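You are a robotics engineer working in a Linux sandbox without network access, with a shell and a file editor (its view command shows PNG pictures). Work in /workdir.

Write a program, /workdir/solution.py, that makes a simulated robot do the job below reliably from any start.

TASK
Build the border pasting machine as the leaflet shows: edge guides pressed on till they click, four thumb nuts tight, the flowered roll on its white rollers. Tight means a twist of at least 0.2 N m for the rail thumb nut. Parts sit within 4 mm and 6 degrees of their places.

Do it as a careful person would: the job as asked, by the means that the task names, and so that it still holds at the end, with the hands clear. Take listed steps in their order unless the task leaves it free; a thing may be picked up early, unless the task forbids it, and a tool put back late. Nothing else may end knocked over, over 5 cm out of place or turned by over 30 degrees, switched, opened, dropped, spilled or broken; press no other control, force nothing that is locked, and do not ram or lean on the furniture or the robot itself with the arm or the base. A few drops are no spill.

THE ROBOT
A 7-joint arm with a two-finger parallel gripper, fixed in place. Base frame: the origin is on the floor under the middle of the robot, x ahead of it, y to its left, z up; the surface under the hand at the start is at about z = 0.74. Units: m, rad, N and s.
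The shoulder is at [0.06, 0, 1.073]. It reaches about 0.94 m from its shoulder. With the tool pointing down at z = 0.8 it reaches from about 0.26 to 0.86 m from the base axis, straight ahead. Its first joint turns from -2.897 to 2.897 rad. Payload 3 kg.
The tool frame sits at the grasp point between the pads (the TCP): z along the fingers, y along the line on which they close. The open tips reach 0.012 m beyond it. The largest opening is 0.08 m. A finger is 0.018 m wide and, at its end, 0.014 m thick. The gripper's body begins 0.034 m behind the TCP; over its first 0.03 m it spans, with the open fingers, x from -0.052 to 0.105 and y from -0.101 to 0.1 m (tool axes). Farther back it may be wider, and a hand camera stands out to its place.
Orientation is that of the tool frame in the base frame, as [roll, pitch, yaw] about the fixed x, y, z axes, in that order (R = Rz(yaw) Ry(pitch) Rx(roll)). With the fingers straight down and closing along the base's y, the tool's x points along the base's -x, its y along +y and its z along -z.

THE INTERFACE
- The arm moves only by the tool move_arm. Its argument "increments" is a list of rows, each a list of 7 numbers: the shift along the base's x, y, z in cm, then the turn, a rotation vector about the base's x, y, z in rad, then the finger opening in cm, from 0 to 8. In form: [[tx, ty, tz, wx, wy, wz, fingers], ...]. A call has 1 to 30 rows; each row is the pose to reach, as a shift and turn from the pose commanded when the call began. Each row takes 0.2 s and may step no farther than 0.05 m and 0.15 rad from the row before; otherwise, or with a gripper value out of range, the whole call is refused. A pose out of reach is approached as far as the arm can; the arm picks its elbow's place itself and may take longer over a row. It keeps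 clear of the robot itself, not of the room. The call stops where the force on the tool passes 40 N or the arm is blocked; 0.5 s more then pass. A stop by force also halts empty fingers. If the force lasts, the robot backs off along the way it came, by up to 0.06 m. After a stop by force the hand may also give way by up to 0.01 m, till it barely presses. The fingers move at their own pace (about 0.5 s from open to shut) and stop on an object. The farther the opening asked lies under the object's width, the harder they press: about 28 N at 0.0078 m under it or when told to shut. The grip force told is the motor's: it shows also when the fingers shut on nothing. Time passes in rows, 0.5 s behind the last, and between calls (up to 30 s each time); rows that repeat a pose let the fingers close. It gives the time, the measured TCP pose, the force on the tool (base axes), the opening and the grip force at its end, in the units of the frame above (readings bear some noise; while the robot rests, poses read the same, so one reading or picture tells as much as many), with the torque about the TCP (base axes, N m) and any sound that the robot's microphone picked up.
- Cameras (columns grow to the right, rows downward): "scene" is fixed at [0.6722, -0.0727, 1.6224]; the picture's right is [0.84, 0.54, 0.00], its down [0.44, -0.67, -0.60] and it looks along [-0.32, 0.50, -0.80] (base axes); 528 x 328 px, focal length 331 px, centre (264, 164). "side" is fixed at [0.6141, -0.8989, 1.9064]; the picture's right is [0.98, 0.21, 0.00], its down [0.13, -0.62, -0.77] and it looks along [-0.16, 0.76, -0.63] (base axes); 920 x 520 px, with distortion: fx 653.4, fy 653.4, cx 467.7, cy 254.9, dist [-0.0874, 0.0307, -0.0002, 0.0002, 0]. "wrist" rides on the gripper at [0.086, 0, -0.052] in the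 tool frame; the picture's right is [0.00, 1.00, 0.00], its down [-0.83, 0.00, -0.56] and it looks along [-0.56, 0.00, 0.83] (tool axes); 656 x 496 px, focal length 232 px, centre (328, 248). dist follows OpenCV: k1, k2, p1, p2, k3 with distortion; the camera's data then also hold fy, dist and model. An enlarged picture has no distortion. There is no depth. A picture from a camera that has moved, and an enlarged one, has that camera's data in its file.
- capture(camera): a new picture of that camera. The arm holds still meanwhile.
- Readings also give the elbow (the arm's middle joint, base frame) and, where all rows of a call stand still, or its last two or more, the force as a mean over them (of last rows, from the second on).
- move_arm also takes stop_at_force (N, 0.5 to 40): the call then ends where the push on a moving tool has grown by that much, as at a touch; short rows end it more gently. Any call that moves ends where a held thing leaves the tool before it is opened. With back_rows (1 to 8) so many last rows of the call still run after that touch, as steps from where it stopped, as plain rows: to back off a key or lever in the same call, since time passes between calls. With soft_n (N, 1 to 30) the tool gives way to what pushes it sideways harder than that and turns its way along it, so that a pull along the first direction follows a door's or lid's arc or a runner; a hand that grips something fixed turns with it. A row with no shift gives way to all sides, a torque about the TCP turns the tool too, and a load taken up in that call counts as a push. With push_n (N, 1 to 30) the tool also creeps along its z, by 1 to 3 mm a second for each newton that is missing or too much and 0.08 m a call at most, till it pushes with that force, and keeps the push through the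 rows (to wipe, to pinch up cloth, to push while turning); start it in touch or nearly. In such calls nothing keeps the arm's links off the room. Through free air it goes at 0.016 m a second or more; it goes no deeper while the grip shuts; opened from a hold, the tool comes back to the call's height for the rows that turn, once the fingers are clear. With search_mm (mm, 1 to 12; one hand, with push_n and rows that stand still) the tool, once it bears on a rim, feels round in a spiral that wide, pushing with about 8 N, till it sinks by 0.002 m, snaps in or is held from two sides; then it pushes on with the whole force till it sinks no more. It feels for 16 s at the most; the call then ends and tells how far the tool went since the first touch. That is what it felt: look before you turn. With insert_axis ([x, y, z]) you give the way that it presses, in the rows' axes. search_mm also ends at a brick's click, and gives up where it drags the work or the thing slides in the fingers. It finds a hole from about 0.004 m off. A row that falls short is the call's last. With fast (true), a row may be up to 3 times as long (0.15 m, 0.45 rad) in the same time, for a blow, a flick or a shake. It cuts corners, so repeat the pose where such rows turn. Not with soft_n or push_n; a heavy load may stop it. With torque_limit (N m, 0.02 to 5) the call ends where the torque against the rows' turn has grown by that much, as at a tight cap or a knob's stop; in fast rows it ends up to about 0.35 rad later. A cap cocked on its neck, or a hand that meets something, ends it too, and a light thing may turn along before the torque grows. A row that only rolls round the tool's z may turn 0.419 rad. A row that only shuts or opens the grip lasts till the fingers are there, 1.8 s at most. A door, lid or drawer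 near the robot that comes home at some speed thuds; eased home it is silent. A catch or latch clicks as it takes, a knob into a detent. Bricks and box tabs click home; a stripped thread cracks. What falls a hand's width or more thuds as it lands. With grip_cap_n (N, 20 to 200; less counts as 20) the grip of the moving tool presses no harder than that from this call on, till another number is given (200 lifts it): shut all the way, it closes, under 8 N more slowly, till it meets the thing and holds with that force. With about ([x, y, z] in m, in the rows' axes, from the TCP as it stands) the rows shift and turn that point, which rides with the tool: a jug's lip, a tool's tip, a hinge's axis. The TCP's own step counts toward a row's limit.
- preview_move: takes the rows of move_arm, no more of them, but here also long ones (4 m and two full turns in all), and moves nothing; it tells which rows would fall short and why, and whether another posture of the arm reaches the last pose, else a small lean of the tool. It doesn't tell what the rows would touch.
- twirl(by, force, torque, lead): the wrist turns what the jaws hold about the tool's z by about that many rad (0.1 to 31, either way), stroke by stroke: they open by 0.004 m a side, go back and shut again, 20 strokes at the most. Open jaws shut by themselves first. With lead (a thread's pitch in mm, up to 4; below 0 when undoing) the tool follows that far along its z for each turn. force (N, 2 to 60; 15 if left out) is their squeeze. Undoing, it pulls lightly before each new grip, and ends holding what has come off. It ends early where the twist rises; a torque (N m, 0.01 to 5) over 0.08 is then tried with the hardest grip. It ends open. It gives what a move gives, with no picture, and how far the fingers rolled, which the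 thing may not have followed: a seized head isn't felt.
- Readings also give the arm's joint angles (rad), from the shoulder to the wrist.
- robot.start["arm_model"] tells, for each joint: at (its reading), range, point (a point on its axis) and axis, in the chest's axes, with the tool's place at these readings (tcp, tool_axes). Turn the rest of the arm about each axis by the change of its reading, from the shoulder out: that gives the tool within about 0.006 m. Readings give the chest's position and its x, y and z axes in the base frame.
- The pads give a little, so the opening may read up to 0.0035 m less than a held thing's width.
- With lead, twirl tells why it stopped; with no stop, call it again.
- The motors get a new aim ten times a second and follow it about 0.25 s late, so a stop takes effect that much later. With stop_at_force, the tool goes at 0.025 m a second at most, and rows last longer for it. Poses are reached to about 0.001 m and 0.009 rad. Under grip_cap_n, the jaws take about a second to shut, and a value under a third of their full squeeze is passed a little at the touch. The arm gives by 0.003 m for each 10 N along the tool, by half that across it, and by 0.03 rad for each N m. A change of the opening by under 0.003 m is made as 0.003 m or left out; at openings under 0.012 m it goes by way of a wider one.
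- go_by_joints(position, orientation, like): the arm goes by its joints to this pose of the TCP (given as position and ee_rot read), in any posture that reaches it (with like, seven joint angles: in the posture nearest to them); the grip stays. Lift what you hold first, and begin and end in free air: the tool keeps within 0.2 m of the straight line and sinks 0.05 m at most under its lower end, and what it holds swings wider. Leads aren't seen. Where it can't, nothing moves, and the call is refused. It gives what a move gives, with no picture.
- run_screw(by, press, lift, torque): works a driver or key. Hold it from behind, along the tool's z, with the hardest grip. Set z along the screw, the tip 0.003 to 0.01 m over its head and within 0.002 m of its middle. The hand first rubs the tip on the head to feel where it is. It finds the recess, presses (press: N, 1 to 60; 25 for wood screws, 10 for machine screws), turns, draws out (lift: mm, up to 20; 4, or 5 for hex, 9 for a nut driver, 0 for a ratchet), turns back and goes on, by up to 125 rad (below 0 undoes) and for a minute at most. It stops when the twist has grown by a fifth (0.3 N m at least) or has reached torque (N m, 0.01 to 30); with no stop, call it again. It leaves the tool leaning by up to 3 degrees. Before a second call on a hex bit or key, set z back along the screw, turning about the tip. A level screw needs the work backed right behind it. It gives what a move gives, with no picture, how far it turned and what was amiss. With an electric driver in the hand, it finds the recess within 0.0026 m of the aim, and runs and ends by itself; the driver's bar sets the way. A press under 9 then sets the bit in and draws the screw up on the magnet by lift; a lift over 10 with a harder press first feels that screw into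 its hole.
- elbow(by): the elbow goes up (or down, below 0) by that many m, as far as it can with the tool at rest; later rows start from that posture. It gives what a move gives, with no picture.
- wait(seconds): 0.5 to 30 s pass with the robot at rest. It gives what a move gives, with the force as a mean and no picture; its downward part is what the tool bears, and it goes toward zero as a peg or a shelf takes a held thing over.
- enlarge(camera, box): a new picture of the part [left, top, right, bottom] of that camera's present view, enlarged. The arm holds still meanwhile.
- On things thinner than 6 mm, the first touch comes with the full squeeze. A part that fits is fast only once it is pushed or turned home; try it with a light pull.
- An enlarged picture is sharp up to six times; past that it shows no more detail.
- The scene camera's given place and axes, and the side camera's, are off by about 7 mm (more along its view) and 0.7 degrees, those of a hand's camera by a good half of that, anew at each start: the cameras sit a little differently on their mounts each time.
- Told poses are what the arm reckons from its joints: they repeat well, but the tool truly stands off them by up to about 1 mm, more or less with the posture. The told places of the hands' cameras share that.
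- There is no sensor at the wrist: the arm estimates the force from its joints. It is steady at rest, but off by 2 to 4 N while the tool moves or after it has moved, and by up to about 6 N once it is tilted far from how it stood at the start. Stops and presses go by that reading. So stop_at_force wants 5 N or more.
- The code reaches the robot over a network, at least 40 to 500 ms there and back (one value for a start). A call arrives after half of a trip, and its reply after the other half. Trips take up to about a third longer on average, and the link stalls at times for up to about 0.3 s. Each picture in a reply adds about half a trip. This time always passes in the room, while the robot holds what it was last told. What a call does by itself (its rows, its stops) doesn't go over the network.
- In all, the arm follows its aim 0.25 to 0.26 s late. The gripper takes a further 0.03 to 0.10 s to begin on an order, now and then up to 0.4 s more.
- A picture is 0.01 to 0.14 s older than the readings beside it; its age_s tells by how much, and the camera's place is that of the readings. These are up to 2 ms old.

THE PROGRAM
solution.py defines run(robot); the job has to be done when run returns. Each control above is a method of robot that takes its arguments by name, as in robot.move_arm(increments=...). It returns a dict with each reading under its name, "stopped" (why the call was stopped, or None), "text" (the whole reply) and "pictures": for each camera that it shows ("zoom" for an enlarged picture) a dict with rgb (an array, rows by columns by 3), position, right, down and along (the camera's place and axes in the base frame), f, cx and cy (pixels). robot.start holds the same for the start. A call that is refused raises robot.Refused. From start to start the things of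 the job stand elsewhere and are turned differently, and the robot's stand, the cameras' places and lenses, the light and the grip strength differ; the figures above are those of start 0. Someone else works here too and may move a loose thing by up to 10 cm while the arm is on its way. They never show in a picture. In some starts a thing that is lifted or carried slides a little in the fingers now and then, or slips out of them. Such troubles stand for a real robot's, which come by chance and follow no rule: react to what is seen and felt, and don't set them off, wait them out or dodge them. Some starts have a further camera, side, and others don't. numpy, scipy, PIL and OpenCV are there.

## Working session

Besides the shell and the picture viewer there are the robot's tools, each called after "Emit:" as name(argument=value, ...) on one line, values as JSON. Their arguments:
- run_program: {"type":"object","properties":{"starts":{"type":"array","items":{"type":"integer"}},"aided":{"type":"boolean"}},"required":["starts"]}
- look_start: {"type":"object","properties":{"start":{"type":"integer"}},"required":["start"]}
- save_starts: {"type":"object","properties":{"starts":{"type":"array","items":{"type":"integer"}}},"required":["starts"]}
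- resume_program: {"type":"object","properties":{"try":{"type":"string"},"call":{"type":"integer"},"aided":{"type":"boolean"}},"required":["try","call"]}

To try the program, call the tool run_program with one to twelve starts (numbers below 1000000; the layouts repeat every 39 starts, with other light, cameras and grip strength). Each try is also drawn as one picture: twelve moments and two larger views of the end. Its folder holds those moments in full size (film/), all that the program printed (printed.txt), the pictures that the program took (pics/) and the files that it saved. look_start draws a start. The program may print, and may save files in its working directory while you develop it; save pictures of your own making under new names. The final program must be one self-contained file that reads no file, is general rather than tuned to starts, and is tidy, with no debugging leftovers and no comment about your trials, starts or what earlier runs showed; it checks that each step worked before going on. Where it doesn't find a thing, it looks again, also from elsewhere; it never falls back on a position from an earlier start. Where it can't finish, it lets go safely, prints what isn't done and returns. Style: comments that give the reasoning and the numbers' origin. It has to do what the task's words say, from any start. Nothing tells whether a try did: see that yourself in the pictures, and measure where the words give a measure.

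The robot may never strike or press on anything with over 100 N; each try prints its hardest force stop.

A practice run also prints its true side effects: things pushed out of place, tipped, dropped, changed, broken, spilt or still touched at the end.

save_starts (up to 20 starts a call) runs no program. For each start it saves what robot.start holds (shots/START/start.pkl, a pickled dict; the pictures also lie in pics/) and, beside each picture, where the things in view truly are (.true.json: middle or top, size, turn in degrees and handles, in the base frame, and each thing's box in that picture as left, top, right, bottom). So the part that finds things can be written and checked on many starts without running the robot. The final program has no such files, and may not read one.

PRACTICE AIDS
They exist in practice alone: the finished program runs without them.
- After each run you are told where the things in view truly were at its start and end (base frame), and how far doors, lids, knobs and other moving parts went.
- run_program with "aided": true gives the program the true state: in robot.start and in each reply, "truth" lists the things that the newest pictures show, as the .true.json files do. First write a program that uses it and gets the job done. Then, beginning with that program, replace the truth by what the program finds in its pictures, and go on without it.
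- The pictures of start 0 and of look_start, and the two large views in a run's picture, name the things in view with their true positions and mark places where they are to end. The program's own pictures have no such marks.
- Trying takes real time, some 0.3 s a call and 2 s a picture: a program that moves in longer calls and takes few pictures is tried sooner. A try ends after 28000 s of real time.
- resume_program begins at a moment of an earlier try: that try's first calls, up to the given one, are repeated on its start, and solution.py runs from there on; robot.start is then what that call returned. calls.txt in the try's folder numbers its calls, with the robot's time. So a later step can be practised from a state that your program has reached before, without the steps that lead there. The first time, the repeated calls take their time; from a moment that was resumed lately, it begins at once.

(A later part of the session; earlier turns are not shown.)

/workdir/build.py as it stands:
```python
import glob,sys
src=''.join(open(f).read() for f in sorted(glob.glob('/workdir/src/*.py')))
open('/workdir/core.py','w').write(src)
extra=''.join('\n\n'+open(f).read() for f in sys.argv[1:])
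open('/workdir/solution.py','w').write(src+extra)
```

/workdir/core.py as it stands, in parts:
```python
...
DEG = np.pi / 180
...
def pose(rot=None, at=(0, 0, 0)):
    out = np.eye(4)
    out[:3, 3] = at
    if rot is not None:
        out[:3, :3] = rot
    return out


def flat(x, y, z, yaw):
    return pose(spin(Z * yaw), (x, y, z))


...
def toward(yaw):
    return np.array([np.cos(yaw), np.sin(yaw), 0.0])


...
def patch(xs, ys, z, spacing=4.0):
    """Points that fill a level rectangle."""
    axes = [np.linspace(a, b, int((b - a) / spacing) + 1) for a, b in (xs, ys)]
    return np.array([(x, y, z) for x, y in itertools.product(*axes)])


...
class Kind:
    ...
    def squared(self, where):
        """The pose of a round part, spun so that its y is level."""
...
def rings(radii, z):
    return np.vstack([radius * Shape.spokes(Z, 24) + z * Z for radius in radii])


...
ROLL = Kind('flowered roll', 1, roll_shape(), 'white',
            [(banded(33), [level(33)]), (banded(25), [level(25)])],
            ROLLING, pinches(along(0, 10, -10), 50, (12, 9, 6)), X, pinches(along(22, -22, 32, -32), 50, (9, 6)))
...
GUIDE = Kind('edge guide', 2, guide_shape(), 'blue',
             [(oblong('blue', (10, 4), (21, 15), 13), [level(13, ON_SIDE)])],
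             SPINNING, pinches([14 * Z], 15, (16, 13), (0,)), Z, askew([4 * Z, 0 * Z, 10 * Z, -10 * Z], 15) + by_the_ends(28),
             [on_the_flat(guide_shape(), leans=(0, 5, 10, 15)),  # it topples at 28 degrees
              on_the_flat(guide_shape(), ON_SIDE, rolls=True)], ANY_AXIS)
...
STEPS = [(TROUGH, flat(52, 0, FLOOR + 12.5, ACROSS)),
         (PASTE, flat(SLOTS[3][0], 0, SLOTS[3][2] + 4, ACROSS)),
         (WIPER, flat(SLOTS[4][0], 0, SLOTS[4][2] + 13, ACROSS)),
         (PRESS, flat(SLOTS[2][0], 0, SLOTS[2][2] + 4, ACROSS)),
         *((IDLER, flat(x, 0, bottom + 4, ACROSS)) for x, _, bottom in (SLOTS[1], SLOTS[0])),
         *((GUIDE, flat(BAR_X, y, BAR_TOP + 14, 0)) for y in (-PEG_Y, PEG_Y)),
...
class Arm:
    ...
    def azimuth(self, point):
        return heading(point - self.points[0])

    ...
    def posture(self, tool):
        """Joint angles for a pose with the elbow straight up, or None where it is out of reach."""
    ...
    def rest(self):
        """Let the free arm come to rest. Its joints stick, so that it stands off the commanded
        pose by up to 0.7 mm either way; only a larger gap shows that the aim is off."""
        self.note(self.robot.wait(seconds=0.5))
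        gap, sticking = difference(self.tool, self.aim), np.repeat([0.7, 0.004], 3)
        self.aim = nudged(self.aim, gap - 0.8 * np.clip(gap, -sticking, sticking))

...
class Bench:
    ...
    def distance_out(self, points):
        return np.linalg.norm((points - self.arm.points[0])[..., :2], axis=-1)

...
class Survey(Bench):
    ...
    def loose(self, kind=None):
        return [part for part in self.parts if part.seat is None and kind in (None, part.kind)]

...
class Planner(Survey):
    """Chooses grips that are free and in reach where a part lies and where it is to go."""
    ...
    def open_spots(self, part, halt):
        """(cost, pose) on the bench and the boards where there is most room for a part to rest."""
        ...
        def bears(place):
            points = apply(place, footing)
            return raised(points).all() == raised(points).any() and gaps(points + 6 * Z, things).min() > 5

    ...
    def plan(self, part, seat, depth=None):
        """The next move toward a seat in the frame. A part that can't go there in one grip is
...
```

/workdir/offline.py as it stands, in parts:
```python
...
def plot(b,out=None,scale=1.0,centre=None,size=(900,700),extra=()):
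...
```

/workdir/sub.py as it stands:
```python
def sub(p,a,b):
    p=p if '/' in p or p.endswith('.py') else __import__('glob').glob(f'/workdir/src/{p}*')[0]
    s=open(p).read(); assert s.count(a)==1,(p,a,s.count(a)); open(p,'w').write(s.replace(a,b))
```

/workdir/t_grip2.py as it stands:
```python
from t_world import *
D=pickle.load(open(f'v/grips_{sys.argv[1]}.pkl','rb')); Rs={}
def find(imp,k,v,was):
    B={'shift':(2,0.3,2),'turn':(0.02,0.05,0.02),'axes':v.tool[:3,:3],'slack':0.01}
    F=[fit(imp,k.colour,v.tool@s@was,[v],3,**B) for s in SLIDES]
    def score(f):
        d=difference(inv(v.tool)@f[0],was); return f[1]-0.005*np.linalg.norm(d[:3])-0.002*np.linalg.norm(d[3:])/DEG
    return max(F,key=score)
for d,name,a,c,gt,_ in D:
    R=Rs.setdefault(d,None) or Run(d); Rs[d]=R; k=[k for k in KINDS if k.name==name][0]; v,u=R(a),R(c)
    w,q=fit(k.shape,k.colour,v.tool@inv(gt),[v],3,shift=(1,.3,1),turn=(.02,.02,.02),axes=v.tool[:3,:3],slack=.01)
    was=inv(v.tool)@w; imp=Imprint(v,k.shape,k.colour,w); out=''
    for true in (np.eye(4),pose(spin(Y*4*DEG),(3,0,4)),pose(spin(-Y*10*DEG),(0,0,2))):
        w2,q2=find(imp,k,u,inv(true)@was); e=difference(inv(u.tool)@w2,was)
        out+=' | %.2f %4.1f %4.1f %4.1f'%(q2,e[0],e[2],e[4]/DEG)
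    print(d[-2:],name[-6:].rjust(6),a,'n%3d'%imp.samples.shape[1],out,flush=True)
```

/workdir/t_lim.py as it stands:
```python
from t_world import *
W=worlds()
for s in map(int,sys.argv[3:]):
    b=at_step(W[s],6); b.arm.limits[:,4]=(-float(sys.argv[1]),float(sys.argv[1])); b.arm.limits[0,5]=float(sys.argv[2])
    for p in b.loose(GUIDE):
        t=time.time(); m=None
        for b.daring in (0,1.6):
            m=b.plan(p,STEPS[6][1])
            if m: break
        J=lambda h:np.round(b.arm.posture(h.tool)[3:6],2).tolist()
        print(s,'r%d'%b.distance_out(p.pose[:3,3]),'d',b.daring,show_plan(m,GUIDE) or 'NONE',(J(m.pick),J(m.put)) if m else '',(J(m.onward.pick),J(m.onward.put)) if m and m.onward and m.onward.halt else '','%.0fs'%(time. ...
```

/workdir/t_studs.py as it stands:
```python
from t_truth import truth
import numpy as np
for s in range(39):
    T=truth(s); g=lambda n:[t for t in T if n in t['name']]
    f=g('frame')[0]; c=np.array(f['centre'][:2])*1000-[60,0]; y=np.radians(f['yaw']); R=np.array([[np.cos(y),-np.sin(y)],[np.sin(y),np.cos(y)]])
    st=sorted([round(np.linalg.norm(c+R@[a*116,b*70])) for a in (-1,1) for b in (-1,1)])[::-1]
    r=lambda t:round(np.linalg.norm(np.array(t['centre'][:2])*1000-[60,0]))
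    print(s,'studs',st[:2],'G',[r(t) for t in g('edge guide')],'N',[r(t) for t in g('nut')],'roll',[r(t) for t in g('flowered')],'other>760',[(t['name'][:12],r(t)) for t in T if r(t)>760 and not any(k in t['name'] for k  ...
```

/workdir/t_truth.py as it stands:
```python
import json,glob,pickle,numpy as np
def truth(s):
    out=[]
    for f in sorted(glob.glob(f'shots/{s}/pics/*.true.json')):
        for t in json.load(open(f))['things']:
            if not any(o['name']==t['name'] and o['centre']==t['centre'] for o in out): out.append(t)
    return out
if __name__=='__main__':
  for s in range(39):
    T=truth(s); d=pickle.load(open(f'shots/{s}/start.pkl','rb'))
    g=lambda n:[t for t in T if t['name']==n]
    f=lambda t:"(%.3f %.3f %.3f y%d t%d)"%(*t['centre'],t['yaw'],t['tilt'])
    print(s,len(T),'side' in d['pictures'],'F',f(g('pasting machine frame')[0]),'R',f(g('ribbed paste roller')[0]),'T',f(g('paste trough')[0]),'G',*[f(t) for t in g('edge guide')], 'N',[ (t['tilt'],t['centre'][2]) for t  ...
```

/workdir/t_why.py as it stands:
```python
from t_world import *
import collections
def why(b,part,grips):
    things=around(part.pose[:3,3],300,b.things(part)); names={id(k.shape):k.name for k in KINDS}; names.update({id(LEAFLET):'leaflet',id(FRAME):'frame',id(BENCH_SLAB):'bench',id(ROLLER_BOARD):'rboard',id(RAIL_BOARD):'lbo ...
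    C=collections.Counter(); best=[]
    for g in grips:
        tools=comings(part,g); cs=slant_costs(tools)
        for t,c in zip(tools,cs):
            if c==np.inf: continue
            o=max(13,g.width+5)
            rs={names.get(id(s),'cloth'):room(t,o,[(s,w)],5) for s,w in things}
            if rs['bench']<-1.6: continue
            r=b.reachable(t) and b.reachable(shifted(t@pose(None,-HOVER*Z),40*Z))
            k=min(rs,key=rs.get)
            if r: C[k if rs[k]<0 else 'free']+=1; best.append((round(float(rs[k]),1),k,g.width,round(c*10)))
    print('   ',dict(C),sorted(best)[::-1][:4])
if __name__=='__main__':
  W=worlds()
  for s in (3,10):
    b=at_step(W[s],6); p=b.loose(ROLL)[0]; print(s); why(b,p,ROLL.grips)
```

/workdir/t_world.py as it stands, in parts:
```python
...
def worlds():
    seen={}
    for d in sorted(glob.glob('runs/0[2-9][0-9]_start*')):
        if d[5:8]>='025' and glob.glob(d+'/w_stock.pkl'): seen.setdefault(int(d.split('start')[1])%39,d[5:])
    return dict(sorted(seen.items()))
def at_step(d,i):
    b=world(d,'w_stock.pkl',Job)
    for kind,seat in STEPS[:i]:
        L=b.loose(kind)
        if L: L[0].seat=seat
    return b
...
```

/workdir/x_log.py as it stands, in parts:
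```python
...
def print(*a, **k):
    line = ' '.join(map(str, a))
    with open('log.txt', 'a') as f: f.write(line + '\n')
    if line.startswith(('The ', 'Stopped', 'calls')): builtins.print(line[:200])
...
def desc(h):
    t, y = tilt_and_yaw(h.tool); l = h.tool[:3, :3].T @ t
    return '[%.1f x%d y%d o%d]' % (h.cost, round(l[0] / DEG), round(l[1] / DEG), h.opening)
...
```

```bash
cd /workdir && cat > t_dbg.py <<'E'
from t_why import *
W=worlds()
s,r=int(sys.argv[1]),int(sys.argv[2])
b=at_step(W[s],6); p=min(b.loose(GUIDE),key=lambda p:abs(b.distance_out(p.pose[:3,3])-r))
ta=Planner.turn_about; bm=Planner.best_move
def turn_about(self,part,move):
    w=ta(self,part,move); print('     turn', w is not None, round((self.arm.posture(move.onward.pick.tool)[6]-self.arm.posture(move.put.tool)[6])/DEG)); return w
def best_move(self,part,grips,stances,places,picks):
    t=time.time(); m=bm(self,part,grips,stances,places,picks)
    if len(places)>1: print('  bm',len(places),r1(part.pose[:3,3],0),sum(v is not None for v in picks.values()),'picks',(desc(m.pick)+desc(m.put)+str(r1(m.place[:3,3],0))) if m else None,'%.1f'%(time.time()-t))
    return m
Planner.turn_about=turn_about; Planner.best_move=best_move
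b.plan(p,STEPS[6][1]); why(b,p,GUIDE.turning_grips); plot(b,'v/m.png',1.0)
E
python t_dbg.py 17 640 | head -24;  python t_dbg.py 1 656 | head -24
```

```text
  bm 112 [309.0, 590.0, 753.0] 0 picks None 0.0
  bm 118 [309.0, 590.0, 753.0] 2 picks [3.7 x8 y3 o20][0.8 x0 y-30 o23][182.0, 614.0, 748.0] 0.5
  bm 112 [182.0, 614.0, 756.0] 4 picks [5.5 x0 y40 o20][0.4 x3 y-35 o23][224.0, 571.0, 748.0] 0.9
     turn False 89
  bm 117 [309.0, 590.0, 753.0] 2 picks [3.7 x8 y3 o20][1.8 x0 y-30 o23][140.0, 656.0, 748.0] 0.3
  bm 112 [140.0, 656.0, 756.0] 3 picks [3.6 x0 y30 o23][0.1 x0 y-45 o23][617.0, 144.0, 748.0] 0.5
     turn False 80
  bm 116 [309.0, 590.0, 753.0] 2 picks [3.7 x8 y3 o20][0.8 x0 y-30 o23][182.0, 614.0, 748.0] 0.3
  bm 112 [182.0, 614.0, 756.0] 3 picks [3.8 x0 y30 o23][0.1 x0 y-45 o23][617.0, 144.0, 748.0] 0.6
     turn False 81
  bm 115 [309.0, 590.0, 753.0] 2 picks [3.7 x8 y3 o20][0.7 x0 y-30 o23][140.0, 656.0, 748.0] 0.3
  bm 112 [140.0, 656.0, 756.0] 0 picks None 0.2
  bm 114 [309.0, 590.0, 753.0] 2 picks [3.7 x8 y3 o20][1.7 x0 y-30 o23][407.0, 358.0, 740.0] 0.3
  bm 120 [407.0, 358.0, 748.0] 0 picks None 0.1
  bm 113 [309.0, 590.0, 753.0] 2 picks [3.7 x8 y3 o20][1.5 x0 y-30 o20][617.0, 144.0, 748.0] 0.3
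  bm 120 [617.0, 144.0, 756.0] 1 picks [4.5 x0 y30 o20][0.1 x0 y-45 o23][617.0, 144.0, 748.0] 0.2
     turn False 92
  bm 112 [309.0, 590.0, 753.0] 2 picks [3.7 x8 y3 o20][1.0 x0 y-30 o23][140.0, 656.0, 748.0] 0.3
  bm 112 [140.0, 656.0, 756.0] 2 picks [5.1 x0 y-30 o20][0.0 x0 y55 o23][224.0, 571.0, 748.0] 0.4
     turn False -256
  bm 111 [309.0, 590.0, 753.0] 2 picks [3.7 x8 y3 o20][1.6 x0 y-30 o20][617.0, 144.0, 748.0] 0.3
  bm 120 [617.0, 144.0, 756.0] 3 picks [4.5 x0 y30 o20][0.1 x0 y-45 o23][617.0, 144.0, 748.0] 0.4
     turn False 92
  bm 110 [309.0, 590.0, 753.0] 2 picks [3.7 x8 y3 o20][2.3 x0 y-30 o23][182.0, 614.0, 748.0] 0.3
  bm 120 [423.0, 546.0, 756.0] 1 picks None 0.3
  bm 120 [423.0, 546.0, 756.0] 13 picks [1.2 x-1 y10 o36][0.5 x0 y0 o36][399.0, 434.0, 740.0] 0.7
  bm 112 [399.0, 434.0, 748.0] 0 picks None 0.1
  bm 119 [423.0, 546.0, 756.0] 13 picks [1.2 x-1 y10 o36][0.0 x0 y0 o36][470.0, 364.0, 740.0] 0.4
  bm 112 [470.0, 364.0, 748.0] 0 picks None 0.1
  bm 118 [423.0, 546.0, 756.0] 13 picks [1.2 x-1 y10 o36][0.0 x0 y0 o36][527.0, 308.0, 740.0] 0.4
  bm 116 [527.0, 308.0, 748.0] 0 picks None 0.1
  bm 117 [423.0, 546.0, 756.0] 14 picks [1.2 x-1 y10 o36][0.4 x0 y0 o36][341.0, 547.0, 748.0] 0.6
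  bm 112 [341.0, 547.0, 756.0] 3 picks [3.5 x0 y-20 o20][0.0 x0 y55 o23][370.0, 519.0, 748.0] 0.6
     turn False -101
  bm 116 [423.0, 546.0, 756.0] 14 picks [1.2 x-1 y10 o36][0.4 x0 y0 o36][341.0, 547.0, 748.0] 0.5
  bm 112 [341.0, 547.0, 756.0] 1 picks None 0.3
  bm 115 [423.0, 546.0, 756.0] 14 picks [1.2 x-1 y10 o36][0.2 x0 y0 o36][399.0, 434.0, 740.0] 0.4
  bm 112 [399.0, 434.0, 748.0] 0 picks None 0.1
  bm 114 [423.0, 546.0, 756.0] 14 picks [1.2 x-1 y10 o36][0.1 x0 y0 o36][298.0, 589.0, 748.0] 0.5
  bm 112 [298.0, 589.0, 756.0] 2 picks [4.6 x0 y-20 o27][0.0 x0 y55 o23][370.0, 519.0, 748.0] 0.5
     turn False -92
  bm 113 [423.0, 546.0, 756.0] 14 picks [1.2 x-1 y10 o36][0.2 x0 y0 o36][341.0, 547.0, 748.0] 0.5
  bm 112 [341.0, 547.0, 756.0] 3 picks [4.0 x0 y-20 o20][0.0 x0 y55 o23][370.0, 519.0, 748.0] 0.6
     turn False -81
  bm 112 [423.0, 546.0, 756.0] 15 picks [1.2 x-1 y10 o36][0.1 x0 y0 o36][298.0, 589.0, 748.0] 0.6
  bm 112 [298.0, 589.0, 756.0] 3 picks [5.3 x0 y-30 o20][0.1 x0 y60 o23][370.0, 519.0, 748.0] 0.4
     turn False -103
  bm 111 [423.0, 546.0, 756.0] 15 picks [1.2 x-1 y10 o36][0.0 x0 y0 o36][527.0, 308.0, 740.0] 0.5
```

```bash
cd /workdir && cat > /tmp/d.py <<'E'
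import sys; sys.path.insert(0,'/workdir')
from t_why import *
W=worlds()
b=at_step(W[1],6); p=min(b.loose(GUIDE),key=lambda p:abs(b.distance_out(p.pose[:3,3])-656))
sp=b.open_spots(p,GUIDE.halts[1])
ex=[(GUIDE.shape,pl@GUIDE.halts[1].rest) for c,pl in sp]
plot(b,'v/m.png',1.0,extra=ex)
print(sorted({(round(c,1),int(pl[0,3]),int(pl[1,3])) for c,pl in sp[::12]}))
p.pose=GUIDE.squared(sp[0][1]@GUIDE.halts[1].rest); p.pose[:3,3]=[399,434,747.5]
why(b,p,[g for g in GUIDE.turning_grips if g.width==15 and abs(g.tool[2,2])<0.45 and abs(g.tool[2,2])>0.3])
E
python /tmp/d.py
```

```text
[(np.float64(1.2), 398, 434), (np.float64(1.3), 469, 364), (np.float64(1.3), 527, 308), (np.float64(1.8), 341, 546), (np.float64(2.2), 298, 588), (np.float64(2.4), 583, 308), (np.float64(2.5), 255, 631), (np.float64(2.5), 383, 589), (np.float64(2.5), 526, 364), (np.float64(2.8), 455, 434)]
    {'free': 2, 'frame': 16} [(2.0, 'bench', 15, 20), (2.0, 'bench', 15, 20), (-2.9, 'frame', 15, 20), (-3.4, 'frame', 15, 20)]
```

View /workdir/v/m.png

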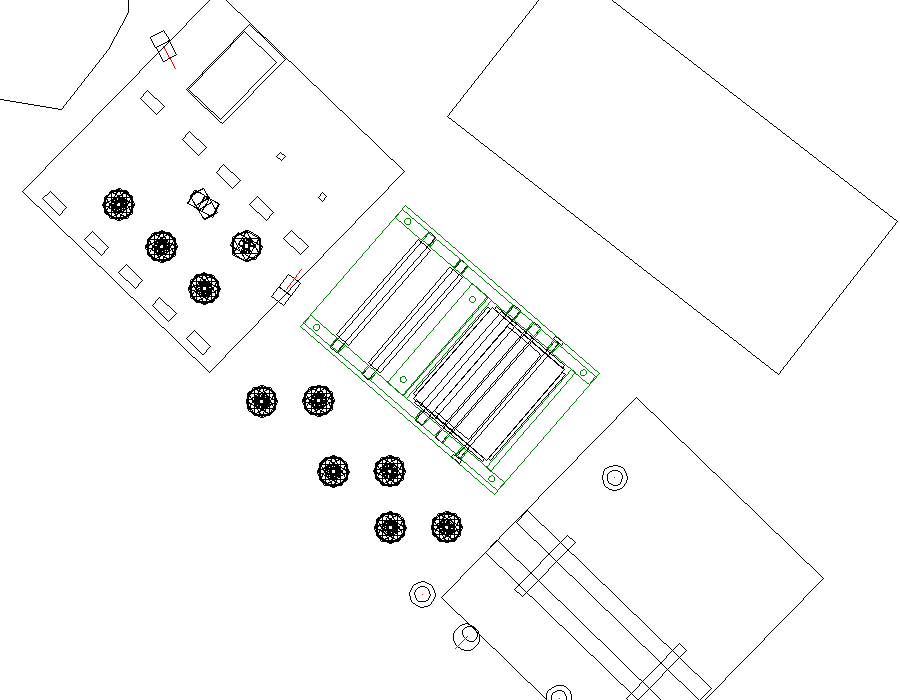

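```bash
cd /workdir && cat > /tmp/e.py <<'E'
import sys; sys.path.insert(0,'/workdir')
from sub import sub
sub('50','''                # The wrist bends most easily to a lying part whose top is away from the robot.
                outward = toward(self.arm.azimuth(spot))
                found += [(cost + halt.rolls * (1 - place[:3, :3] @ halt.rest[:3, 2] @ outward), place)
                          for yaw in range(0, 360, 30) for place in [flat(*spot, yaw * DEG)] if bears(place)]''',
'''                found += [(cost, place) for yaw in range(0, 360, 30) for place in [flat(*spot, yaw * DEG)] if bears(place)]''')
sub('50','''        footing = patch(*zip(-sides, sides), 0, 8)
''','''        footing = rings(range(6, 47, 8), 0) if halt.rolls else patch(*zip(-sides, sides), 0, 8)  # fingers go round one
''')
sub('50','for _ in range(12):','for _ in range(48):')
E
python /tmp/e.py && python build.py && (python t_lim.py 1.4 0.3 1 2 4 9 14 3 7 > /tmp/a.txt &  python t_lim.py 1.4 0.3 5 6 10 17 21 34 35 > /tmp/b.txt; wait); cat /tmp/a.txt /tmp/b.txt | grep -v "h0 (.*)  [0-9]s" | sed 's/(\[[^)]*) (\[/([/' 
```

```text
1 r656 d 0  g1.0w28 [1.2 x-1 y10 o36]->[0.2 x0 y0 o36]h1 g2.0w15 [4.6 x0 y-30 o27]->[0.0 x0 y55 o23]h0 ([2.15, 1.36, 0.45], [1.31, -0.66, 1.56]) 18s
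1 r825 d 0  g1.0w28 [2.9 x0 y-20 o36]->[0.0 x0 y0 o36]h1 g1.0w15 [5.3 x0 y-30 o20]->[0.1 x0 y55 o23]h0 ([1.19, 0.28, 1.36], [1.19, -0.62, 1.63]) 12s
2 r779 d 0  g1.0w15 [2.9 x0 y9 o23]->[0.5 x0 y10 o23]h1 g1.0w15 [3.5 x0 y-20 o20]->[0.0 x0 y55 o23]h0 ([1.96, 0.85, 0.31], [0.98, -0.48, 1.8]) 8s
4 r748 d 0  g3.1w15 [0.6 x0 y-1 o27]->[0.0 x0 y0 o23]h1 g2.0w15 [4.0 x0 y-30 o23]->[0.1 x0 y55 o23]h0 ([2.1, 1.17, 0.53], [2.03, -1.29, 1.02]) 7s
9 r500 d 1.6  g3.4w15 [4.3 x10 y-10 o20]->[0.0 x0 y-10 o23]h1 g2.0w15 [7.5 x0 y50 o20]->[0.0 x1 y-35 o23]h0 ([1.18, -0.45, 1.64], [1.98, 1.25, 0.57]) 8s
9 r817 d 1.6 NONE   7s
3 r837 d 1.6 NONE   4s
7 r770 d 0  g1.0w15 [0.1 x0 y1 o27]->[0.0 x0 y0 o23]h1 g3.4w15 [4.6 x0 y30 o20]->[0.1 x3 y-45 o23]h0 ([1.41, -0.36, 1.22], [1.92, 1.38, 0.74]) 4s
7 r862 d 1.6 NONE   9s
5 r695 d 0  g1.0w28 [0.3 x-1 y0 o40]->[0.0 x0 y0 o36]h1 g1.0w15 [3.6 x0 y-20 o20]->[0.0 x0 y55 o23]h0 ([1.89, 0.35, 0.83], [1.32, -0.43, 1.68]) 4s
5 r709 d 0  g1.7w28 [2.5 x-1 y-10 o36]->[0.0 x0 y0 o36]h1 g1.0w15 [3.6 x0 y-20 o20]->[0.0 x0 y55 o23]h0 ([1.89, 0.35, 0.83], [1.32, -0.43, 1.68]) 4s
6 r697 d 0  g2.7w15 [2.0 x0 y1 o20]->[0.0 x0 y-20 o23]h1 g2.0w15 [5.8 x0 y40 o20]->[1.6 x0 y-40 o23]h0 ([1.31, -0.4, 1.43], [1.92, 1.17, 0.75]) 3s
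6 r782 d 0  g4.1w15 [0.5 x0 y0 o23]->[0.1 x0 y-20 o23]h1 g2.0w15 [5.8 x0 y40 o20]->[1.6 x0 y-40 o23]h0 ([1.63, -0.7, 1.12], [1.92, 1.17, 0.75]) 4s
10 r818 d 0  g5.8w28 [3.1 x0 y-10 o40]->[0.0 x0 y0 o36]h1 g2.0w15 [4.5 x0 y-30 o27]->[0.0 x0 y55 o23]h0 ([1.56, 0.32, 1.18], [1.33, -0.57, 1.6]) 5s
17 r640 d 0  g2.7w15 [3.7 x8 y3 o20]->[0.9 x0 y-30 o23]h1 g2.0w15 [5.6 x0 y40 o20]->[0.4 x3 y-35 o23]h0 ([1.26, -0.41, 1.45], [1.43, 0.23, 1.38]) 3s
21 r827 d 0  g2.0w15 [2.1 x10 y0 o20]->[0.0 x0 y0 o23]h1 g3.4w15 [4.7 x0 y30 o20]->[0.2 x3 y-45 o23]h0 ([2.06, 0.97, 0.65], [1.32, 0.77, 1.27]) 8s
21 r796 d 0  g2.0w15 [2.8 x0 y21 o27]->[0.2 x0 y20 o23]h1 g2.0w15 [5.9 x0 y40 o20]->[1.3 x2 y-40 o23]h0 ([1.58, -0.44, 1.3], [1.95, 1.25, 0.71]) 4s
34 r812 d 0  g0.7w28 [3.1 x-1 y10 o33]->[0.5 x0 y0 o36]h1 g1.0w15 [3.8 x0 y-20 o20]->[0.3 x0 y60 o23]h0 ([1.48, 0.24, 1.06], [1.03, 0.5, 1.85]) 5s
34 r790 d 0  g1.0w15 [0.3 x0 y-1 o27]->[0.0 x0 y0 o23]h1 g2.0w15 [4.1 x0 y-30 o20]->[0.3 x0 y60 o23]h0 ([1.9, 1.21, 0.42], [1.01, 0.5, 1.86]) 4s
35 r816 d 0  g2.0w15 [3.1 x-10 y-9 o27]->[0.1 x0 y-10 o23]h1 g2.0w15 [6.0 x0 y40 o20]->[0.1 x0 y-40 o23]h0 ([1.85, -0.73, 1.05], [1.89, 0.76, 1.03]) 7s
```

```bash
cd /workdir && cat > /tmp/d.py <<'E'
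import sys; sys.path.insert(0,'/workdir')
from t_why import *
W=worlds(); ims=[]
for s,r in [(3,837),(9,500),(9,817),(7,862)]:
    b=at_step(W[s],6); p=min(b.loose(GUIDE),key=lambda p:abs(b.distance_out(p.pose[:3,3])-r))
    ims.append(plot(b,None,2.0,p.pose[:3,3],(500,400))); print(s,r,r1(p.pose[:3,3]),r1(p.pose[:3,2],2))
    b.parts=[q for q in b.parts if q.kind is not ROLL]
    why(b,p,GUIDE.turning_grips)
Image.fromarray(np.vstack([np.hstack(ims[:2]),np.hstack(ims[2:])])).save('v/m.png')
E
python /tmp/d.py
```

```text
3 837 [325.3, 794.7, 754.5] [0.23, 0.97, -0.01]
    {'rboard': 133, 'free': 22} [(3.8, 'rboard', 15, 9), (3.8, 'rboard', 15, 9), (2.4, 'rboard', 15, 19), (2.4, 'rboard', 15, 19)]
9 500 [237.3, 468.3, 747.8] [-0.58, -0.82, -0.0]
    {'frame': 94, 'rboard': 41, 'trough': 5, 'bench': 1, 'paste roller': 10} [(-0.5, 'bench', 15, 14), (-1.8, 'rboard', 15, 0), (-1.8, 'rboard', 15, 0), (-3.3, 'rboard', 15, 10)]
9 817 [193.8, 806.8, 755.6] [-0.96, 0.27, -0.02]
    {'rboard': 231, 'free': 17, 'cloth': 22} [(1.4, 'rboard', 15, 10), (1.4, 'rboard', 15, 10), (0.9, 'rboard', 28, 20), (0.6, 'rboard', 15, 10)]
7 862 [403.3, 791.0, 749.0] [0.8, -0.61, -0.0]
    {'rboard': 17, 'bench': 1, 'free': 2} [(3.5, 'bench', 28, 20), (1.6, 'bench', 28, 20), (-0.3, 'bench', 28, 20), (-1.1, 'rboard', 28, 30)]
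```

View /workdir/v/m.png

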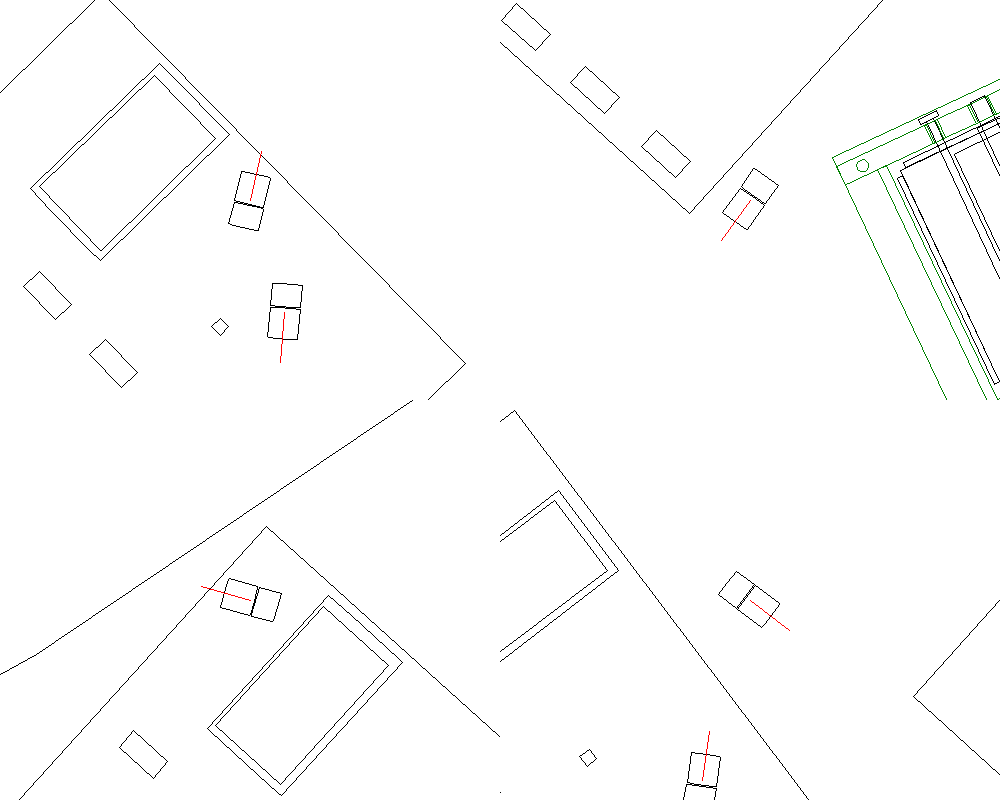

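```bash
cd /workdir && (python t_world.py 3 7 > /tmp/a.txt &  python t_world.py 9 > /tmp/b.txt; wait); cat /tmp/a.txt /tmp/b.txt
```

```text
3 r790 d 0  g2.0w15 [3.5 x0 y-21 o20]->[0.4 x2 y60 o23]h0 1s
   away: flowered roll  g0.0w50 [1.7 x-15 y0 o62]->[0.0 x0 y0 o58]h0
3 r837 d 0  g3.1w15 [2.4 x0 y9 o23]->[0.4 x0 y10 o23]h1 g2.4w15 [2.0 x0 y-10 o27]->[0.4 x3 y65 o23]h0 13s
7 r770 d 0  g1.0w15 [0.1 x0 y1 o27]->[0.0 x0 y0 o23]h1 g3.4w15 [4.6 x0 y30 o20]->[0.1 x3 y-45 o23]h0 4s
   away: flowered roll  g0.0w50 [1.2 x-10 y0 o62]->[0.0 x0 y0 o58]h0
7 r862 d 0  g4.1w28 [3.1 x0 y-20 o36]->[0.0 x0 y0 o36]h1 g3.4w15 [3.2 x0 y-10 o27]->[0.4 x3 y65 o23]h0 19s
9 r500 d 1.6  g3.4w15 [4.3 x10 y-10 o20]->[0.0 x0 y-10 o23]h1 g2.0w15 [7.5 x0 y50 o20]->[0.0 x1 y-35 o23]h0 8s
   away: flowered roll  g0.0w50 [0.2 x0 y0 o62]->[0.0 x0 y0 o58]h0
9 r817 d 0  g2.0w15 [2.2 x10 y1 o20]->[0.0 x0 y0 o23]h1 g3.4w15 [4.1 x0 y30 o20]->[0.1 x0 y-45 o23]h0 13s
```

```bash
cd /workdir && ls v/grips_*; cat t_grip.py | head -30; (timeout 500 python t_grip2.py 6 | head -24)
```

```text
v/grips_025_start5.pkl
v/grips_025_start6.pkl
from t_world import *
import re
def pairs(d):
    L=open(f'runs/{d}/log.txt').read().splitlines(); cur=None; out=[]
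    for l in L:
        m=re.match(r'([a-z ]+) g[\d.]+ ',l)
        if m: cur=[m[1]]; out.append(cur)
        m=re.match(r'   grip pic(\d+)',l)
        if m and len(cur)<3: cur.append(int(m[1]))
    return [c for c in out if len(c)==3]
if __name__=='__main__':
  D=[]
  for d in sys.argv[1:]:
    R=Run(d)
    for name,a,c in pairs(d):
        k=[k for k in KINDS if k.name==name][0]; v=R(a); v.screens=v.screens; w=R.tools[a][2]*1000
        G=[g for g in k.grips+k.turning_grips if g.width-4.5<w<g.width+2.5]
        q0=[fit(k.shape,k.colour,v.tool@inv(g.tool),[v],1.5,shift=.7,turn=.01,slack=.01)[1] for g in G]
        g=G[int(np.argmax(q0))]; D.append((d,name,a,c,g.tool,max(q0)))
  pickle.dump(D,open(f'v/grips_{sys.argv[1]}.pkl','wb')); print(len(D),np.round(sorted(x[-1] for x in D),2))Traceback (most recent call last):
  File "/workdir/t_grip2.py", line 2, in <module>
    D=pickle.load(open(f'v/grips_{sys.argv[1]}.pkl','rb')); Rs={}
                  ~~~~^^^^^^^^^^^^^^^^^^^^^^^^^^^^^^^^^^^
FileNotFoundError: [Errno 2] No such file or directory: 'v/grips_6.pkl'
```

```bash
cd /workdir && (timeout 550 python t_grip2.py 025_start6 > /tmp/a.txt & timeout 550 python t_grip2.py 025_start5 > /tmp/b.txt; wait); cat /tmp/a.txt /tmp/b.txt
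```

```text
t6 trough 148 n135  | 0.91  0.0  0.0  0.0 | 0.91  0.0  0.0  0.0 | 0.91  0.0  0.0  0.0
t6 roller 181 n206  | 0.88 -0.1  0.0 -0.0 | 0.88 -0.0 -0.0 -0.1 | 0.88 -0.0 -0.1 -0.1
t6  wiper 212 n154  | 0.85  1.3 -8.9 -0.8 | 0.83  0.9 -6.4  3.7 | 0.88  1.1 -7.7 -0.7
t6  wiper 224 n145  | 0.89  0.1 -0.9 -0.2 | 0.89  0.1 -0.6 -0.3 | 0.89  0.1 -0.7 -0.3
t6  wiper 254 n157  | 0.91 -0.3  2.8  0.7 | 0.90 -0.3  2.7  0.5 | 0.89 -0.2  2.1  0.4
t6  wiper 266 n146  | 0.90  0.0  0.3  0.3 | 0.90 -0.0  0.5  0.3 | 0.87  0.0 -0.3  4.4
t6  wiper 297 n153  | 0.93 -1.5  1.1 -6.0 | 0.92 -1.0 -1.9 -6.5 | 0.93 -1.4  0.8 -5.9
t6 roller 328 n156  | 0.75  0.0 -0.0  0.1 | 0.75  0.1 -0.0  0.1 | 0.75  0.1 -0.1  0.1
t6 roller 359 n154  | 0.81 -0.0 -0.1 -0.1 | 0.80  0.0 -0.2 -0.1 | 0.81 -0.0 -0.1 -0.1
t6 roller 390 n156  | 0.85  0.1 -0.0  0.2 | 0.85  0.1 -0.1  0.1 | 0.85  0.2 -0.1  0.2
t6  guide 421 n183  | 0.83 -0.5  0.3 -0.2 | 0.83 -0.6  0.4 -0.3 | 0.83 -0.5  0.4 -0.2
t6  guide 460 n118  | 0.86 -0.0  0.1  0.7 | 0.86 -0.0  0.1  0.5 | 0.86  0.0  0.0  0.7
t6  guide 496 n148  | 0.81 -0.0  1.2  2.4 | 0.81 -0.1  1.3  2.4 | 0.81 -0.1  1.3  2.4
t6  guide 534 n130  | 0.82  0.1 -0.0  0.1 | 0.82  0.0 -0.0  0.1 | 0.82  0.0  0.0  0.3
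t6   rail 605 n167  | 0.89  0.0 -0.3  0.1 | 0.89  0.0 -1.3 -0.3 | 0.89  0.0  0.9  0.7
t6   rail 635 n170  | 0.92  0.0 -1.6 -0.6 | 0.92  0.0 -1.7 -0.7 | 0.91  0.1  2.4  1.3
t6 mb nut 665 n145  | 0.84 -0.2  0.1 -0.3 | 0.84 -0.3  0.2 -0.4 | 0.84 -0.1  0.0 -0.2
t6 mb nut 756 n145  | 0.91  0.0 -0.0 -0.1 | 0.91 -0.1  0.1 -0.3 | 0.91  0.1 -0.1 -0.1
t6 mb nut 814 n146  | 0.88 -0.0 -0.0 -0.3 | 0.88 -0.1  0.0 -0.3 | 0.88  0.0 -0.1 -0.3
t6 mb nut 873 n130  | 0.86  0.7  2.5  0.1 | 0.86  0.3  2.7 -0.1 | 0.86  0.7  2.5  0.1
t6 d roll 929 n233  | 0.83 -0.0  1.6 -0.0 | 0.83 -0.0  1.5 -0.1 | 0.83 -0.0  1.6 -0.1
t7 trough 148 n168  | 0.90  0.0  0.2 -0.0 | 0.90  0.0  0.2  0.0 | 0.90  0.0  0.2 -0.0
t7 roller 179 n197  | 0.87 -0.0 -0.0 -0.1 | 0.87 -0.0 -0.1 -0.1 | 0.87 -0.1 -0.0 -0.1
t7  wiper 209 n122  | 0.90  0.1 -0.4  0.2 | 0.87  0.5 -4.1 -0.6 | 0.90  0.1 -0.4  0.2
t7 roller 239 n171  | 0.80 -0.0  0.1 -0.0 | 0.80 -0.1  0.1 -0.0 | 0.80 -0.1  0.1 -0.0
t7 roller 269 n159  | 0.82  0.1 -0.2  0.1 | 0.82  0.2 -0.2  0.1 | 0.82  0.2 -0.2  0.2
t7 roller 296 n159  | 0.88  0.1 -0.1  0.1 | 0.88  0.1 -0.1  0.1 | 0.88  0.1 -0.1  0.1
t7  guide 323 n158  | 0.86  0.0 -0.0  0.1 | 0.86  0.0  0.0  0.0 | 0.86  0.0 -0.0  0.1
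t7  guide 361 n126  | 0.86  0.1 -0.0  0.3 | 0.86  0.2 -0.1  0.2 | 0.86  0.2 -0.1  0.2
t9 trough 149 n125  | 0.80  0.5  7.2  5.0 | 0.59 -6.6  0.4 -7.5 | 0.80  0.7  7.0  5.0
t9 roller 180 n269  | 0.83  0.1  0.9  0.1 | 0.83  0.1  0.9  0.1 | 0.82  0.1  0.8  0.1
t9  wiper 211 n107  | 0.85  0.0 -0.4  0.3 | 0.85  0.0 -0.4  0.3 | 0.86  0.1 -0.8  0.4
t9 roller 241 n156  | 0.80  0.0 -0.1 -0.0 | 0.80  0.0 -0.0 -0.0 | 0.81  0.0 -0.0 -0.0
t9 roller 271 n143  | 0.82  0.0  0.1  0.1 | 0.81  0.0  0.0  0.1 | 0.82  0.1 -0.0  0.1
t9 roller 301 n148  | 0.85  0.0 -0.0  0.1 | 0.84  0.0  0.0  0.1 | 0.84  0.0 -0.0  0.1
t5 trough 149 n138  | 0.85  0.1  0.3  0.2 | 0.85  0.1  0.3  0.2 | 0.85  0.1  0.4  0.2
t5 roller 181 n228  | 0.89 -0.0  0.0 -0.0 | 0.89 -0.0 -0.0 -0.1 | 0.89 -0.0  0.0 -0.0
t5  wiper 213 n118  | 0.91 -0.0  0.1 -0.0 | 0.91 -0.0  0.2 -0.0 | 0.91 -0.0  0.1 -0.0
t5 roller 244 n145  | 0.82 -0.0 -0.0  0.0 | 0.82 -0.0 -0.0 -0.0 | 0.82  0.0 -0.0  0.0
t5 roller 275 n154  | 0.81  0.0 -0.0  0.0 | 0.81 -0.0  0.0 -0.0 | 0.82  0.0 -0.0  0.0
t5 roller 305 n156  | 0.87 -0.0  0.0  0.0 | 0.87 -0.0  0.1  0.0 | 0.87 -0.0  0.1  0.0
t5  guide 335 n182  | 0.91  0.3 -0.1  0.0 | 0.90  0.4 -0.2 -4.0 | 0.90  0.8 -0.5  8.2
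t5  guide 373 n128  | 0.84  0.0 -0.0 -0.0 | 0.84 -0.0 -0.0  0.0 | 0.84  0.0 -0.0 -0.0
t5  guide 408 n189  | 0.91 -0.0  0.1  0.0 | 0.91  0.1 -0.0 -3.8 | 0.91  0.4 -0.3 12.5
t5  guide 429 n188  | 0.90 -0.1  0.1  0.0 | 0.90 -0.1  0.1  0.0 | 0.90 -0.1  0.1  0.0
t5  guide 456 n131  | 0.84  0.2 -0.1 -0.0 | 0.84  0.1 -0.1 -0.0 | 0.84  0.2 -0.1  0.1
t5   rail 491 n179  | 0.92 -0.0 -0.2 -0.1 | 0.92 -0.0 -0.7 -0.4 | 0.91  0.0  0.7  0.4
t5   rail 521 n180  | 0.94 -0.0 -0.7 -0.2 | 0.94 -0.1 -1.2 -0.5 | 0.94 -0.0 -0.7 -0.2
t5 mb nut 551 n137  | 0.90 -0.0 -0.0 -0.0 | 0.90 -0.1  0.1 -0.1 | 0.90  0.1 -0.1  0.0
t5 mb nut 609 n149  | 0.91 -0.0  0.0  0.1 | 0.91 -0.0  0.0  0.0 | 0.91  0.1 -0.0  0.1
t5 mb nut 667 n150  | 0.89  0.0 -0.0 -0.0 | 0.89 -0.0 -0.0 -0.0 | 0.89  0.1 -0.1  0.0
t5 mb nut 726 n151  | 0.90 -0.0  0.0 -0.1 | 0.90 -0.2  0.1 -0.2 | 0.90  0.0 -0.0 -0.1
t5 d roll 785 n236  | 0.88  0.1 -0.1 -0.1 | 0.88  0.1 -0.1 -0.1 | 0.88  0.1 -0.1 -0.0
t4 trough 184 n132  | 0.89  0.0 -0.1 -0.2 | 0.89  0.0 -0.1 -0.2 | 0.88  0.1 -0.2 -0.2
t4 roller 215 n221  | 0.86 -0.0  0.0  0.0 | 0.87 -0.0 -0.1 -0.1 | 0.86 -0.0 -0.0 -0.0
t4  wiper 246 n120  | 0.91  0.1 -0.1  0.1 | 0.91  0.1 -0.2  0.1 | 0.91  0.1 -0.2  0.1
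t4 roller 276 n162  | 0.82 -0.0  0.1 -0.0 | 0.82 -0.0  0.0 -0.0 | 0.82  0.0  0.0  0.0
t4 roller 306 n154  | 0.89 -0.0  0.0 -0.1 | 0.89 -0.1  0.1 -0.1 | 0.89 -0.0  0.0 -0.0
t4 roller 338 n160  | 0.84  0.1 -0.2 -0.0 | 0.84  0.1 -0.3  0.0 | 0.84  0.1 -0.2 -0.0
t4  guide 368 n163  | 0.88  0.7 -0.4  0.7 | 0.87  0.6 -0.4  0.6 | 0.88  0.7 -0.4  0.8
t4  guide 393 n127  | 0.86  0.0 -0.0  0.1 | 0.86  0.1 -0.1 -0.0 | 0.86  0.1 -0.1  0.0
t4  guide 428 n168  | 0.87  0.0 -0.0  0.0 | 0.87 -0.0  0.0 -0.0 | 0.87  0.0 -0.0  0.0
t4  guide 466 n123  | 0.87  0.1 -0.0  0.1 | 0.87  0.1 -0.1 -0.0 | 0.87  0.1 -0.1  0.1
t4   rail 501 n167  | 0.92 -0.1  0.2  0.2 | 0.91 -0.1 -0.9 -0.4 | 0.92 -0.1  0.5  0.3
t4   rail 531 n171  | 0.92 -0.0 -0.3  0.1 | 0.92 -0.0 -0.0  0.2 | 0.92 -0.0  0.7  0.5
t4 mb nut 561 n144  | 0.93  0.0 -0.0 -0.0 | 0.93 -0.2  0.1 -0.2 | 0.93  0.1 -0.1  0.0
t4 mb nut 619 n147  | 0.92 -0.0  0.0  0.0 | 0.92 -0.2  0.1 -0.1 | 0.92  0.0 -0.0  0.1
t4 mb nut 677 n148  | 0.92  0.0  0.0  0.1 | 0.92 -0.1  0.1 -0.0 | 0.92  0.1 -0.1  0.2
t4 mb nut 735 n144  | 0.92  0.0 -0.0 -0.1 | 0.92 -0.2  0.1 -0.2 | 0.92  0.1 -0.1 -0.0
t4 d roll 793 n225  | 0.89  0.2  1.7  0.2 | 0.88  0.2  1.7  0.2 | 0.88  0.2  1.7  0.2
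t1 trough 148 n121  | 0.85  0.2  0.2  0.2 | 0.86  0.2  0.2  0.2 | 0.85  0.3  0.2  0.2
t1 roller 180 n261  | 0.90  0.0  1.6 -0.1 | 0.90  0.0  1.6 -0.1 | 0.90  0.0  1.6 -0.1
t1  wiper 210 n147  | 0.90  0.6  2.8  3.1 | 0.90  0.6  2.8  3.1 | 0.90  0.6  2.8  3.1
t1 roller 240 n159  | 0.82  0.0  0.0  0.1 | 0.82  0.0  0.0  0.1 | 0.82  0.0  0.0  0.1
t1 roller 270 n152  | 0.80 -0.0  0.0  0.0 | 0.80 -0.0  0.0  0.0 | 0.80 -0.0 -0.0  0.0
t1 roller 300 n153  | 0.85  0.0  0.0  0.0 | 0.84  0.0 -0.1  0.0 | 0.84  0.0  0.1  0.2
t1  guide 352 n170  | 0.82  0.7  2.0  2.7 | 0.82  0.4  2.2  2.6 | 0.82  0.5  2.1  2.6
t1  guide 377 n127  | 0.88  0.0 -0.0  0.0 | 0.88  0.0 -0.0 -0.0 | 0.88  0.1 -0.1  0.0
t1  guide 428 n213  | 0.91 -0.0  0.0  0.1 | 0.93 -0.0  0.0 -4.1 | 0.92  0.3 -0.2  8.7
t1  guide 454 n127  | 0.84 -0.1  0.1 -0.0 | 0.85 -1.0  0.6 -0.4 | 0.85 -0.4  0.3 -0.2
t1  guide 505 n133  | 0.87  0.0  0.0  0.2 | 0.87  0.1 -0.0  0.2 | 0.87  0.0  0.0  0.3
t1   rail 538 n184  | 0.89  0.1  2.2  2.4 | 0.89  0.1  2.2  2.4 | 0.89  0.1  2.2  2.4
t1   rail 568 n187  | 0.93 -0.0 -0.3  0.1 | 0.92 -0.0 -0.4 -0.0 | 0.92 -0.0 -0.3  0.1
t1 mb nut 598 n160  | 0.89 -0.3  0.3 -0.2 | 0.89 -0.4  0.4 -0.3 | 0.88 -0.1  0.2  0.2
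```

```bash
cd /workdir && python t_studs.py | cut -c1-150 | head -45; cat sub.py
```

```text
0 studs [660, 586] G [685, 552] N [646, 407, 419, 462] roll [807] other>760 []
1 studs [803, 784] G [656, 825] N [580, 555, 650, 778] roll [823] other>760 [('paste trough', 846)]
2 studs [768, 739] G [786, 780] N [722, 703, 533, 512] roll [842] other>760 []
3 studs [732, 707] G [838, 791] N [507, 559, 679, 686] roll [840] other>760 [('paste trough', 792)]
4 studs [665, 653] G [749, 633] N [628, 570, 622, 477] roll [722] other>760 []
5 studs [718, 647] G [696, 709] N [420, 623, 415, 517] roll [771] other>760 []
6 studs [626, 618] G [698, 783] N [525, 653, 568, 702] roll [796] other>760 []
7 studs [765, 721] G [862, 770] N [689, 736, 548, 539] roll [830] other>760 [('paste trough', 770)]
8 studs [601, 587] G [676, 652] N [671, 395, 467, 549] roll [724] other>760 []
9 studs [733, 679] G [818, 500] N [444, 675, 607, 524] roll [776] other>760 []
10 studs [755, 697] G [818, 801] N [697, 535, 720, 582] roll [788] other>760 [('paste trough', 831)]
11 studs [689, 675] G [671, 762] N [483, 732, 659, 715] roll [746] other>760 [('paste trough', 791)]
12 studs [673, 656] G [602, 446] N [644, 506, 432, 426] roll [716] other>760 []
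13 studs [765, 722] G [756, 792] N [488, 690, 664, 671] roll [849] other>760 [('ribbed paste', 769)]
14 studs [805, 783] G [760, 823] N [711, 732, 621, 583] roll [889] other>760 [('ribbed paste', 784), ('paste trough', 856)]
15 studs [625, 620] G [708, 699] N [386, 488, 625, 475] roll [717] other>760 []
16 studs [616, 574] G [630, 685] N [629, 405, 422, 582] roll [681] other>760 []
17 studs [800, 785] G [641, 771] N [652, 687, 704, 514] roll [815] other>760 []
18 studs [739, 687] G [700, 827] N [474, 528, 772, 537] roll [857] other>760 [('ribbed paste', 763)]
19 studs [703, 678] G [753, 811] N [528, 654, 733, 557] roll [755] other>760 [('paste trough', 763)]
20 studs [549, 539] G [776, 659] N [554, 499, 538, 442] roll [687] other>760 []
21 studs [685, 659] G [796, 828] N [521, 574, 443, 522] roll [761] other>760 [('paste trough', 770)]
22 studs [612, 601] G [648, 751] N [578, 364, 381, 441] roll [710] other>760 []
23 studs [596, 555] G [751, 669] N [613, 370, 441, 488] roll [701] other>760 []
24 studs [683, 643] G [484, 779] N [619, 321, 550, 445] roll [758] other>760 []
25 studs [648, 626] G [500, 764] N [708, 709, 516, 657] roll [732] other>760 [('paste trough', 777)]
26 studs [721, 689] G [744, 779] N [486, 515, 725, 434] roll [785] other>760 []
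27 studs [588, 578] G [678, 636] N [436, 666, 616, 553] roll [671] other>760 []
28 studs [592, 556] G [682, 810] N [524, 472, 530, 681] roll [739] other>760 []
29 studs [641, 611] G [561, 479] N [468, 651, 717, 575] roll [686] other>760 []
30 studs [644, 589] G [735, 628] N [399, 335, 516, 441] roll [768] other>760 []
31 studs [659, 609] G [784, 666] N [501, 431, 634, 582] roll [709] other>760 []
32 studs [703, 696] G [786, 802] N [478, 455, 568, 490] roll [771] other>760 []
33 studs [732, 723] G [469, 661] N [464, 682, 566, 612] roll [738] other>760 [('paste trough', 785)]
34 studs [783, 770] G [791, 813] N [728, 520, 781, 702] roll [845] other>760 []
35 studs [652, 623] G [816, 692] N [688, 455, 618, 473] roll [750] other>760 []
36 studs [538, 480] G [499, 785] N [338, 581, 507, 396] roll [743] other>760 []
37 studs [631, 608] G [727, 631] N [494, 386, 554, 328] roll [729] other>760 []
38 studs [797, 729] G [862, 865] N [524, 756, 687, 737] roll [849] other>760 []
def sub(p,a,b):
    p=p if '/' in p or p.endswith('.py') else __import__('glob').glob(f'/workdir/src/{p}*')[0]
    s=open(p).read(); assert s.count(a)==1,(p,a,s.count(a)); open(p,'w').write(s.replace(a,b))
```

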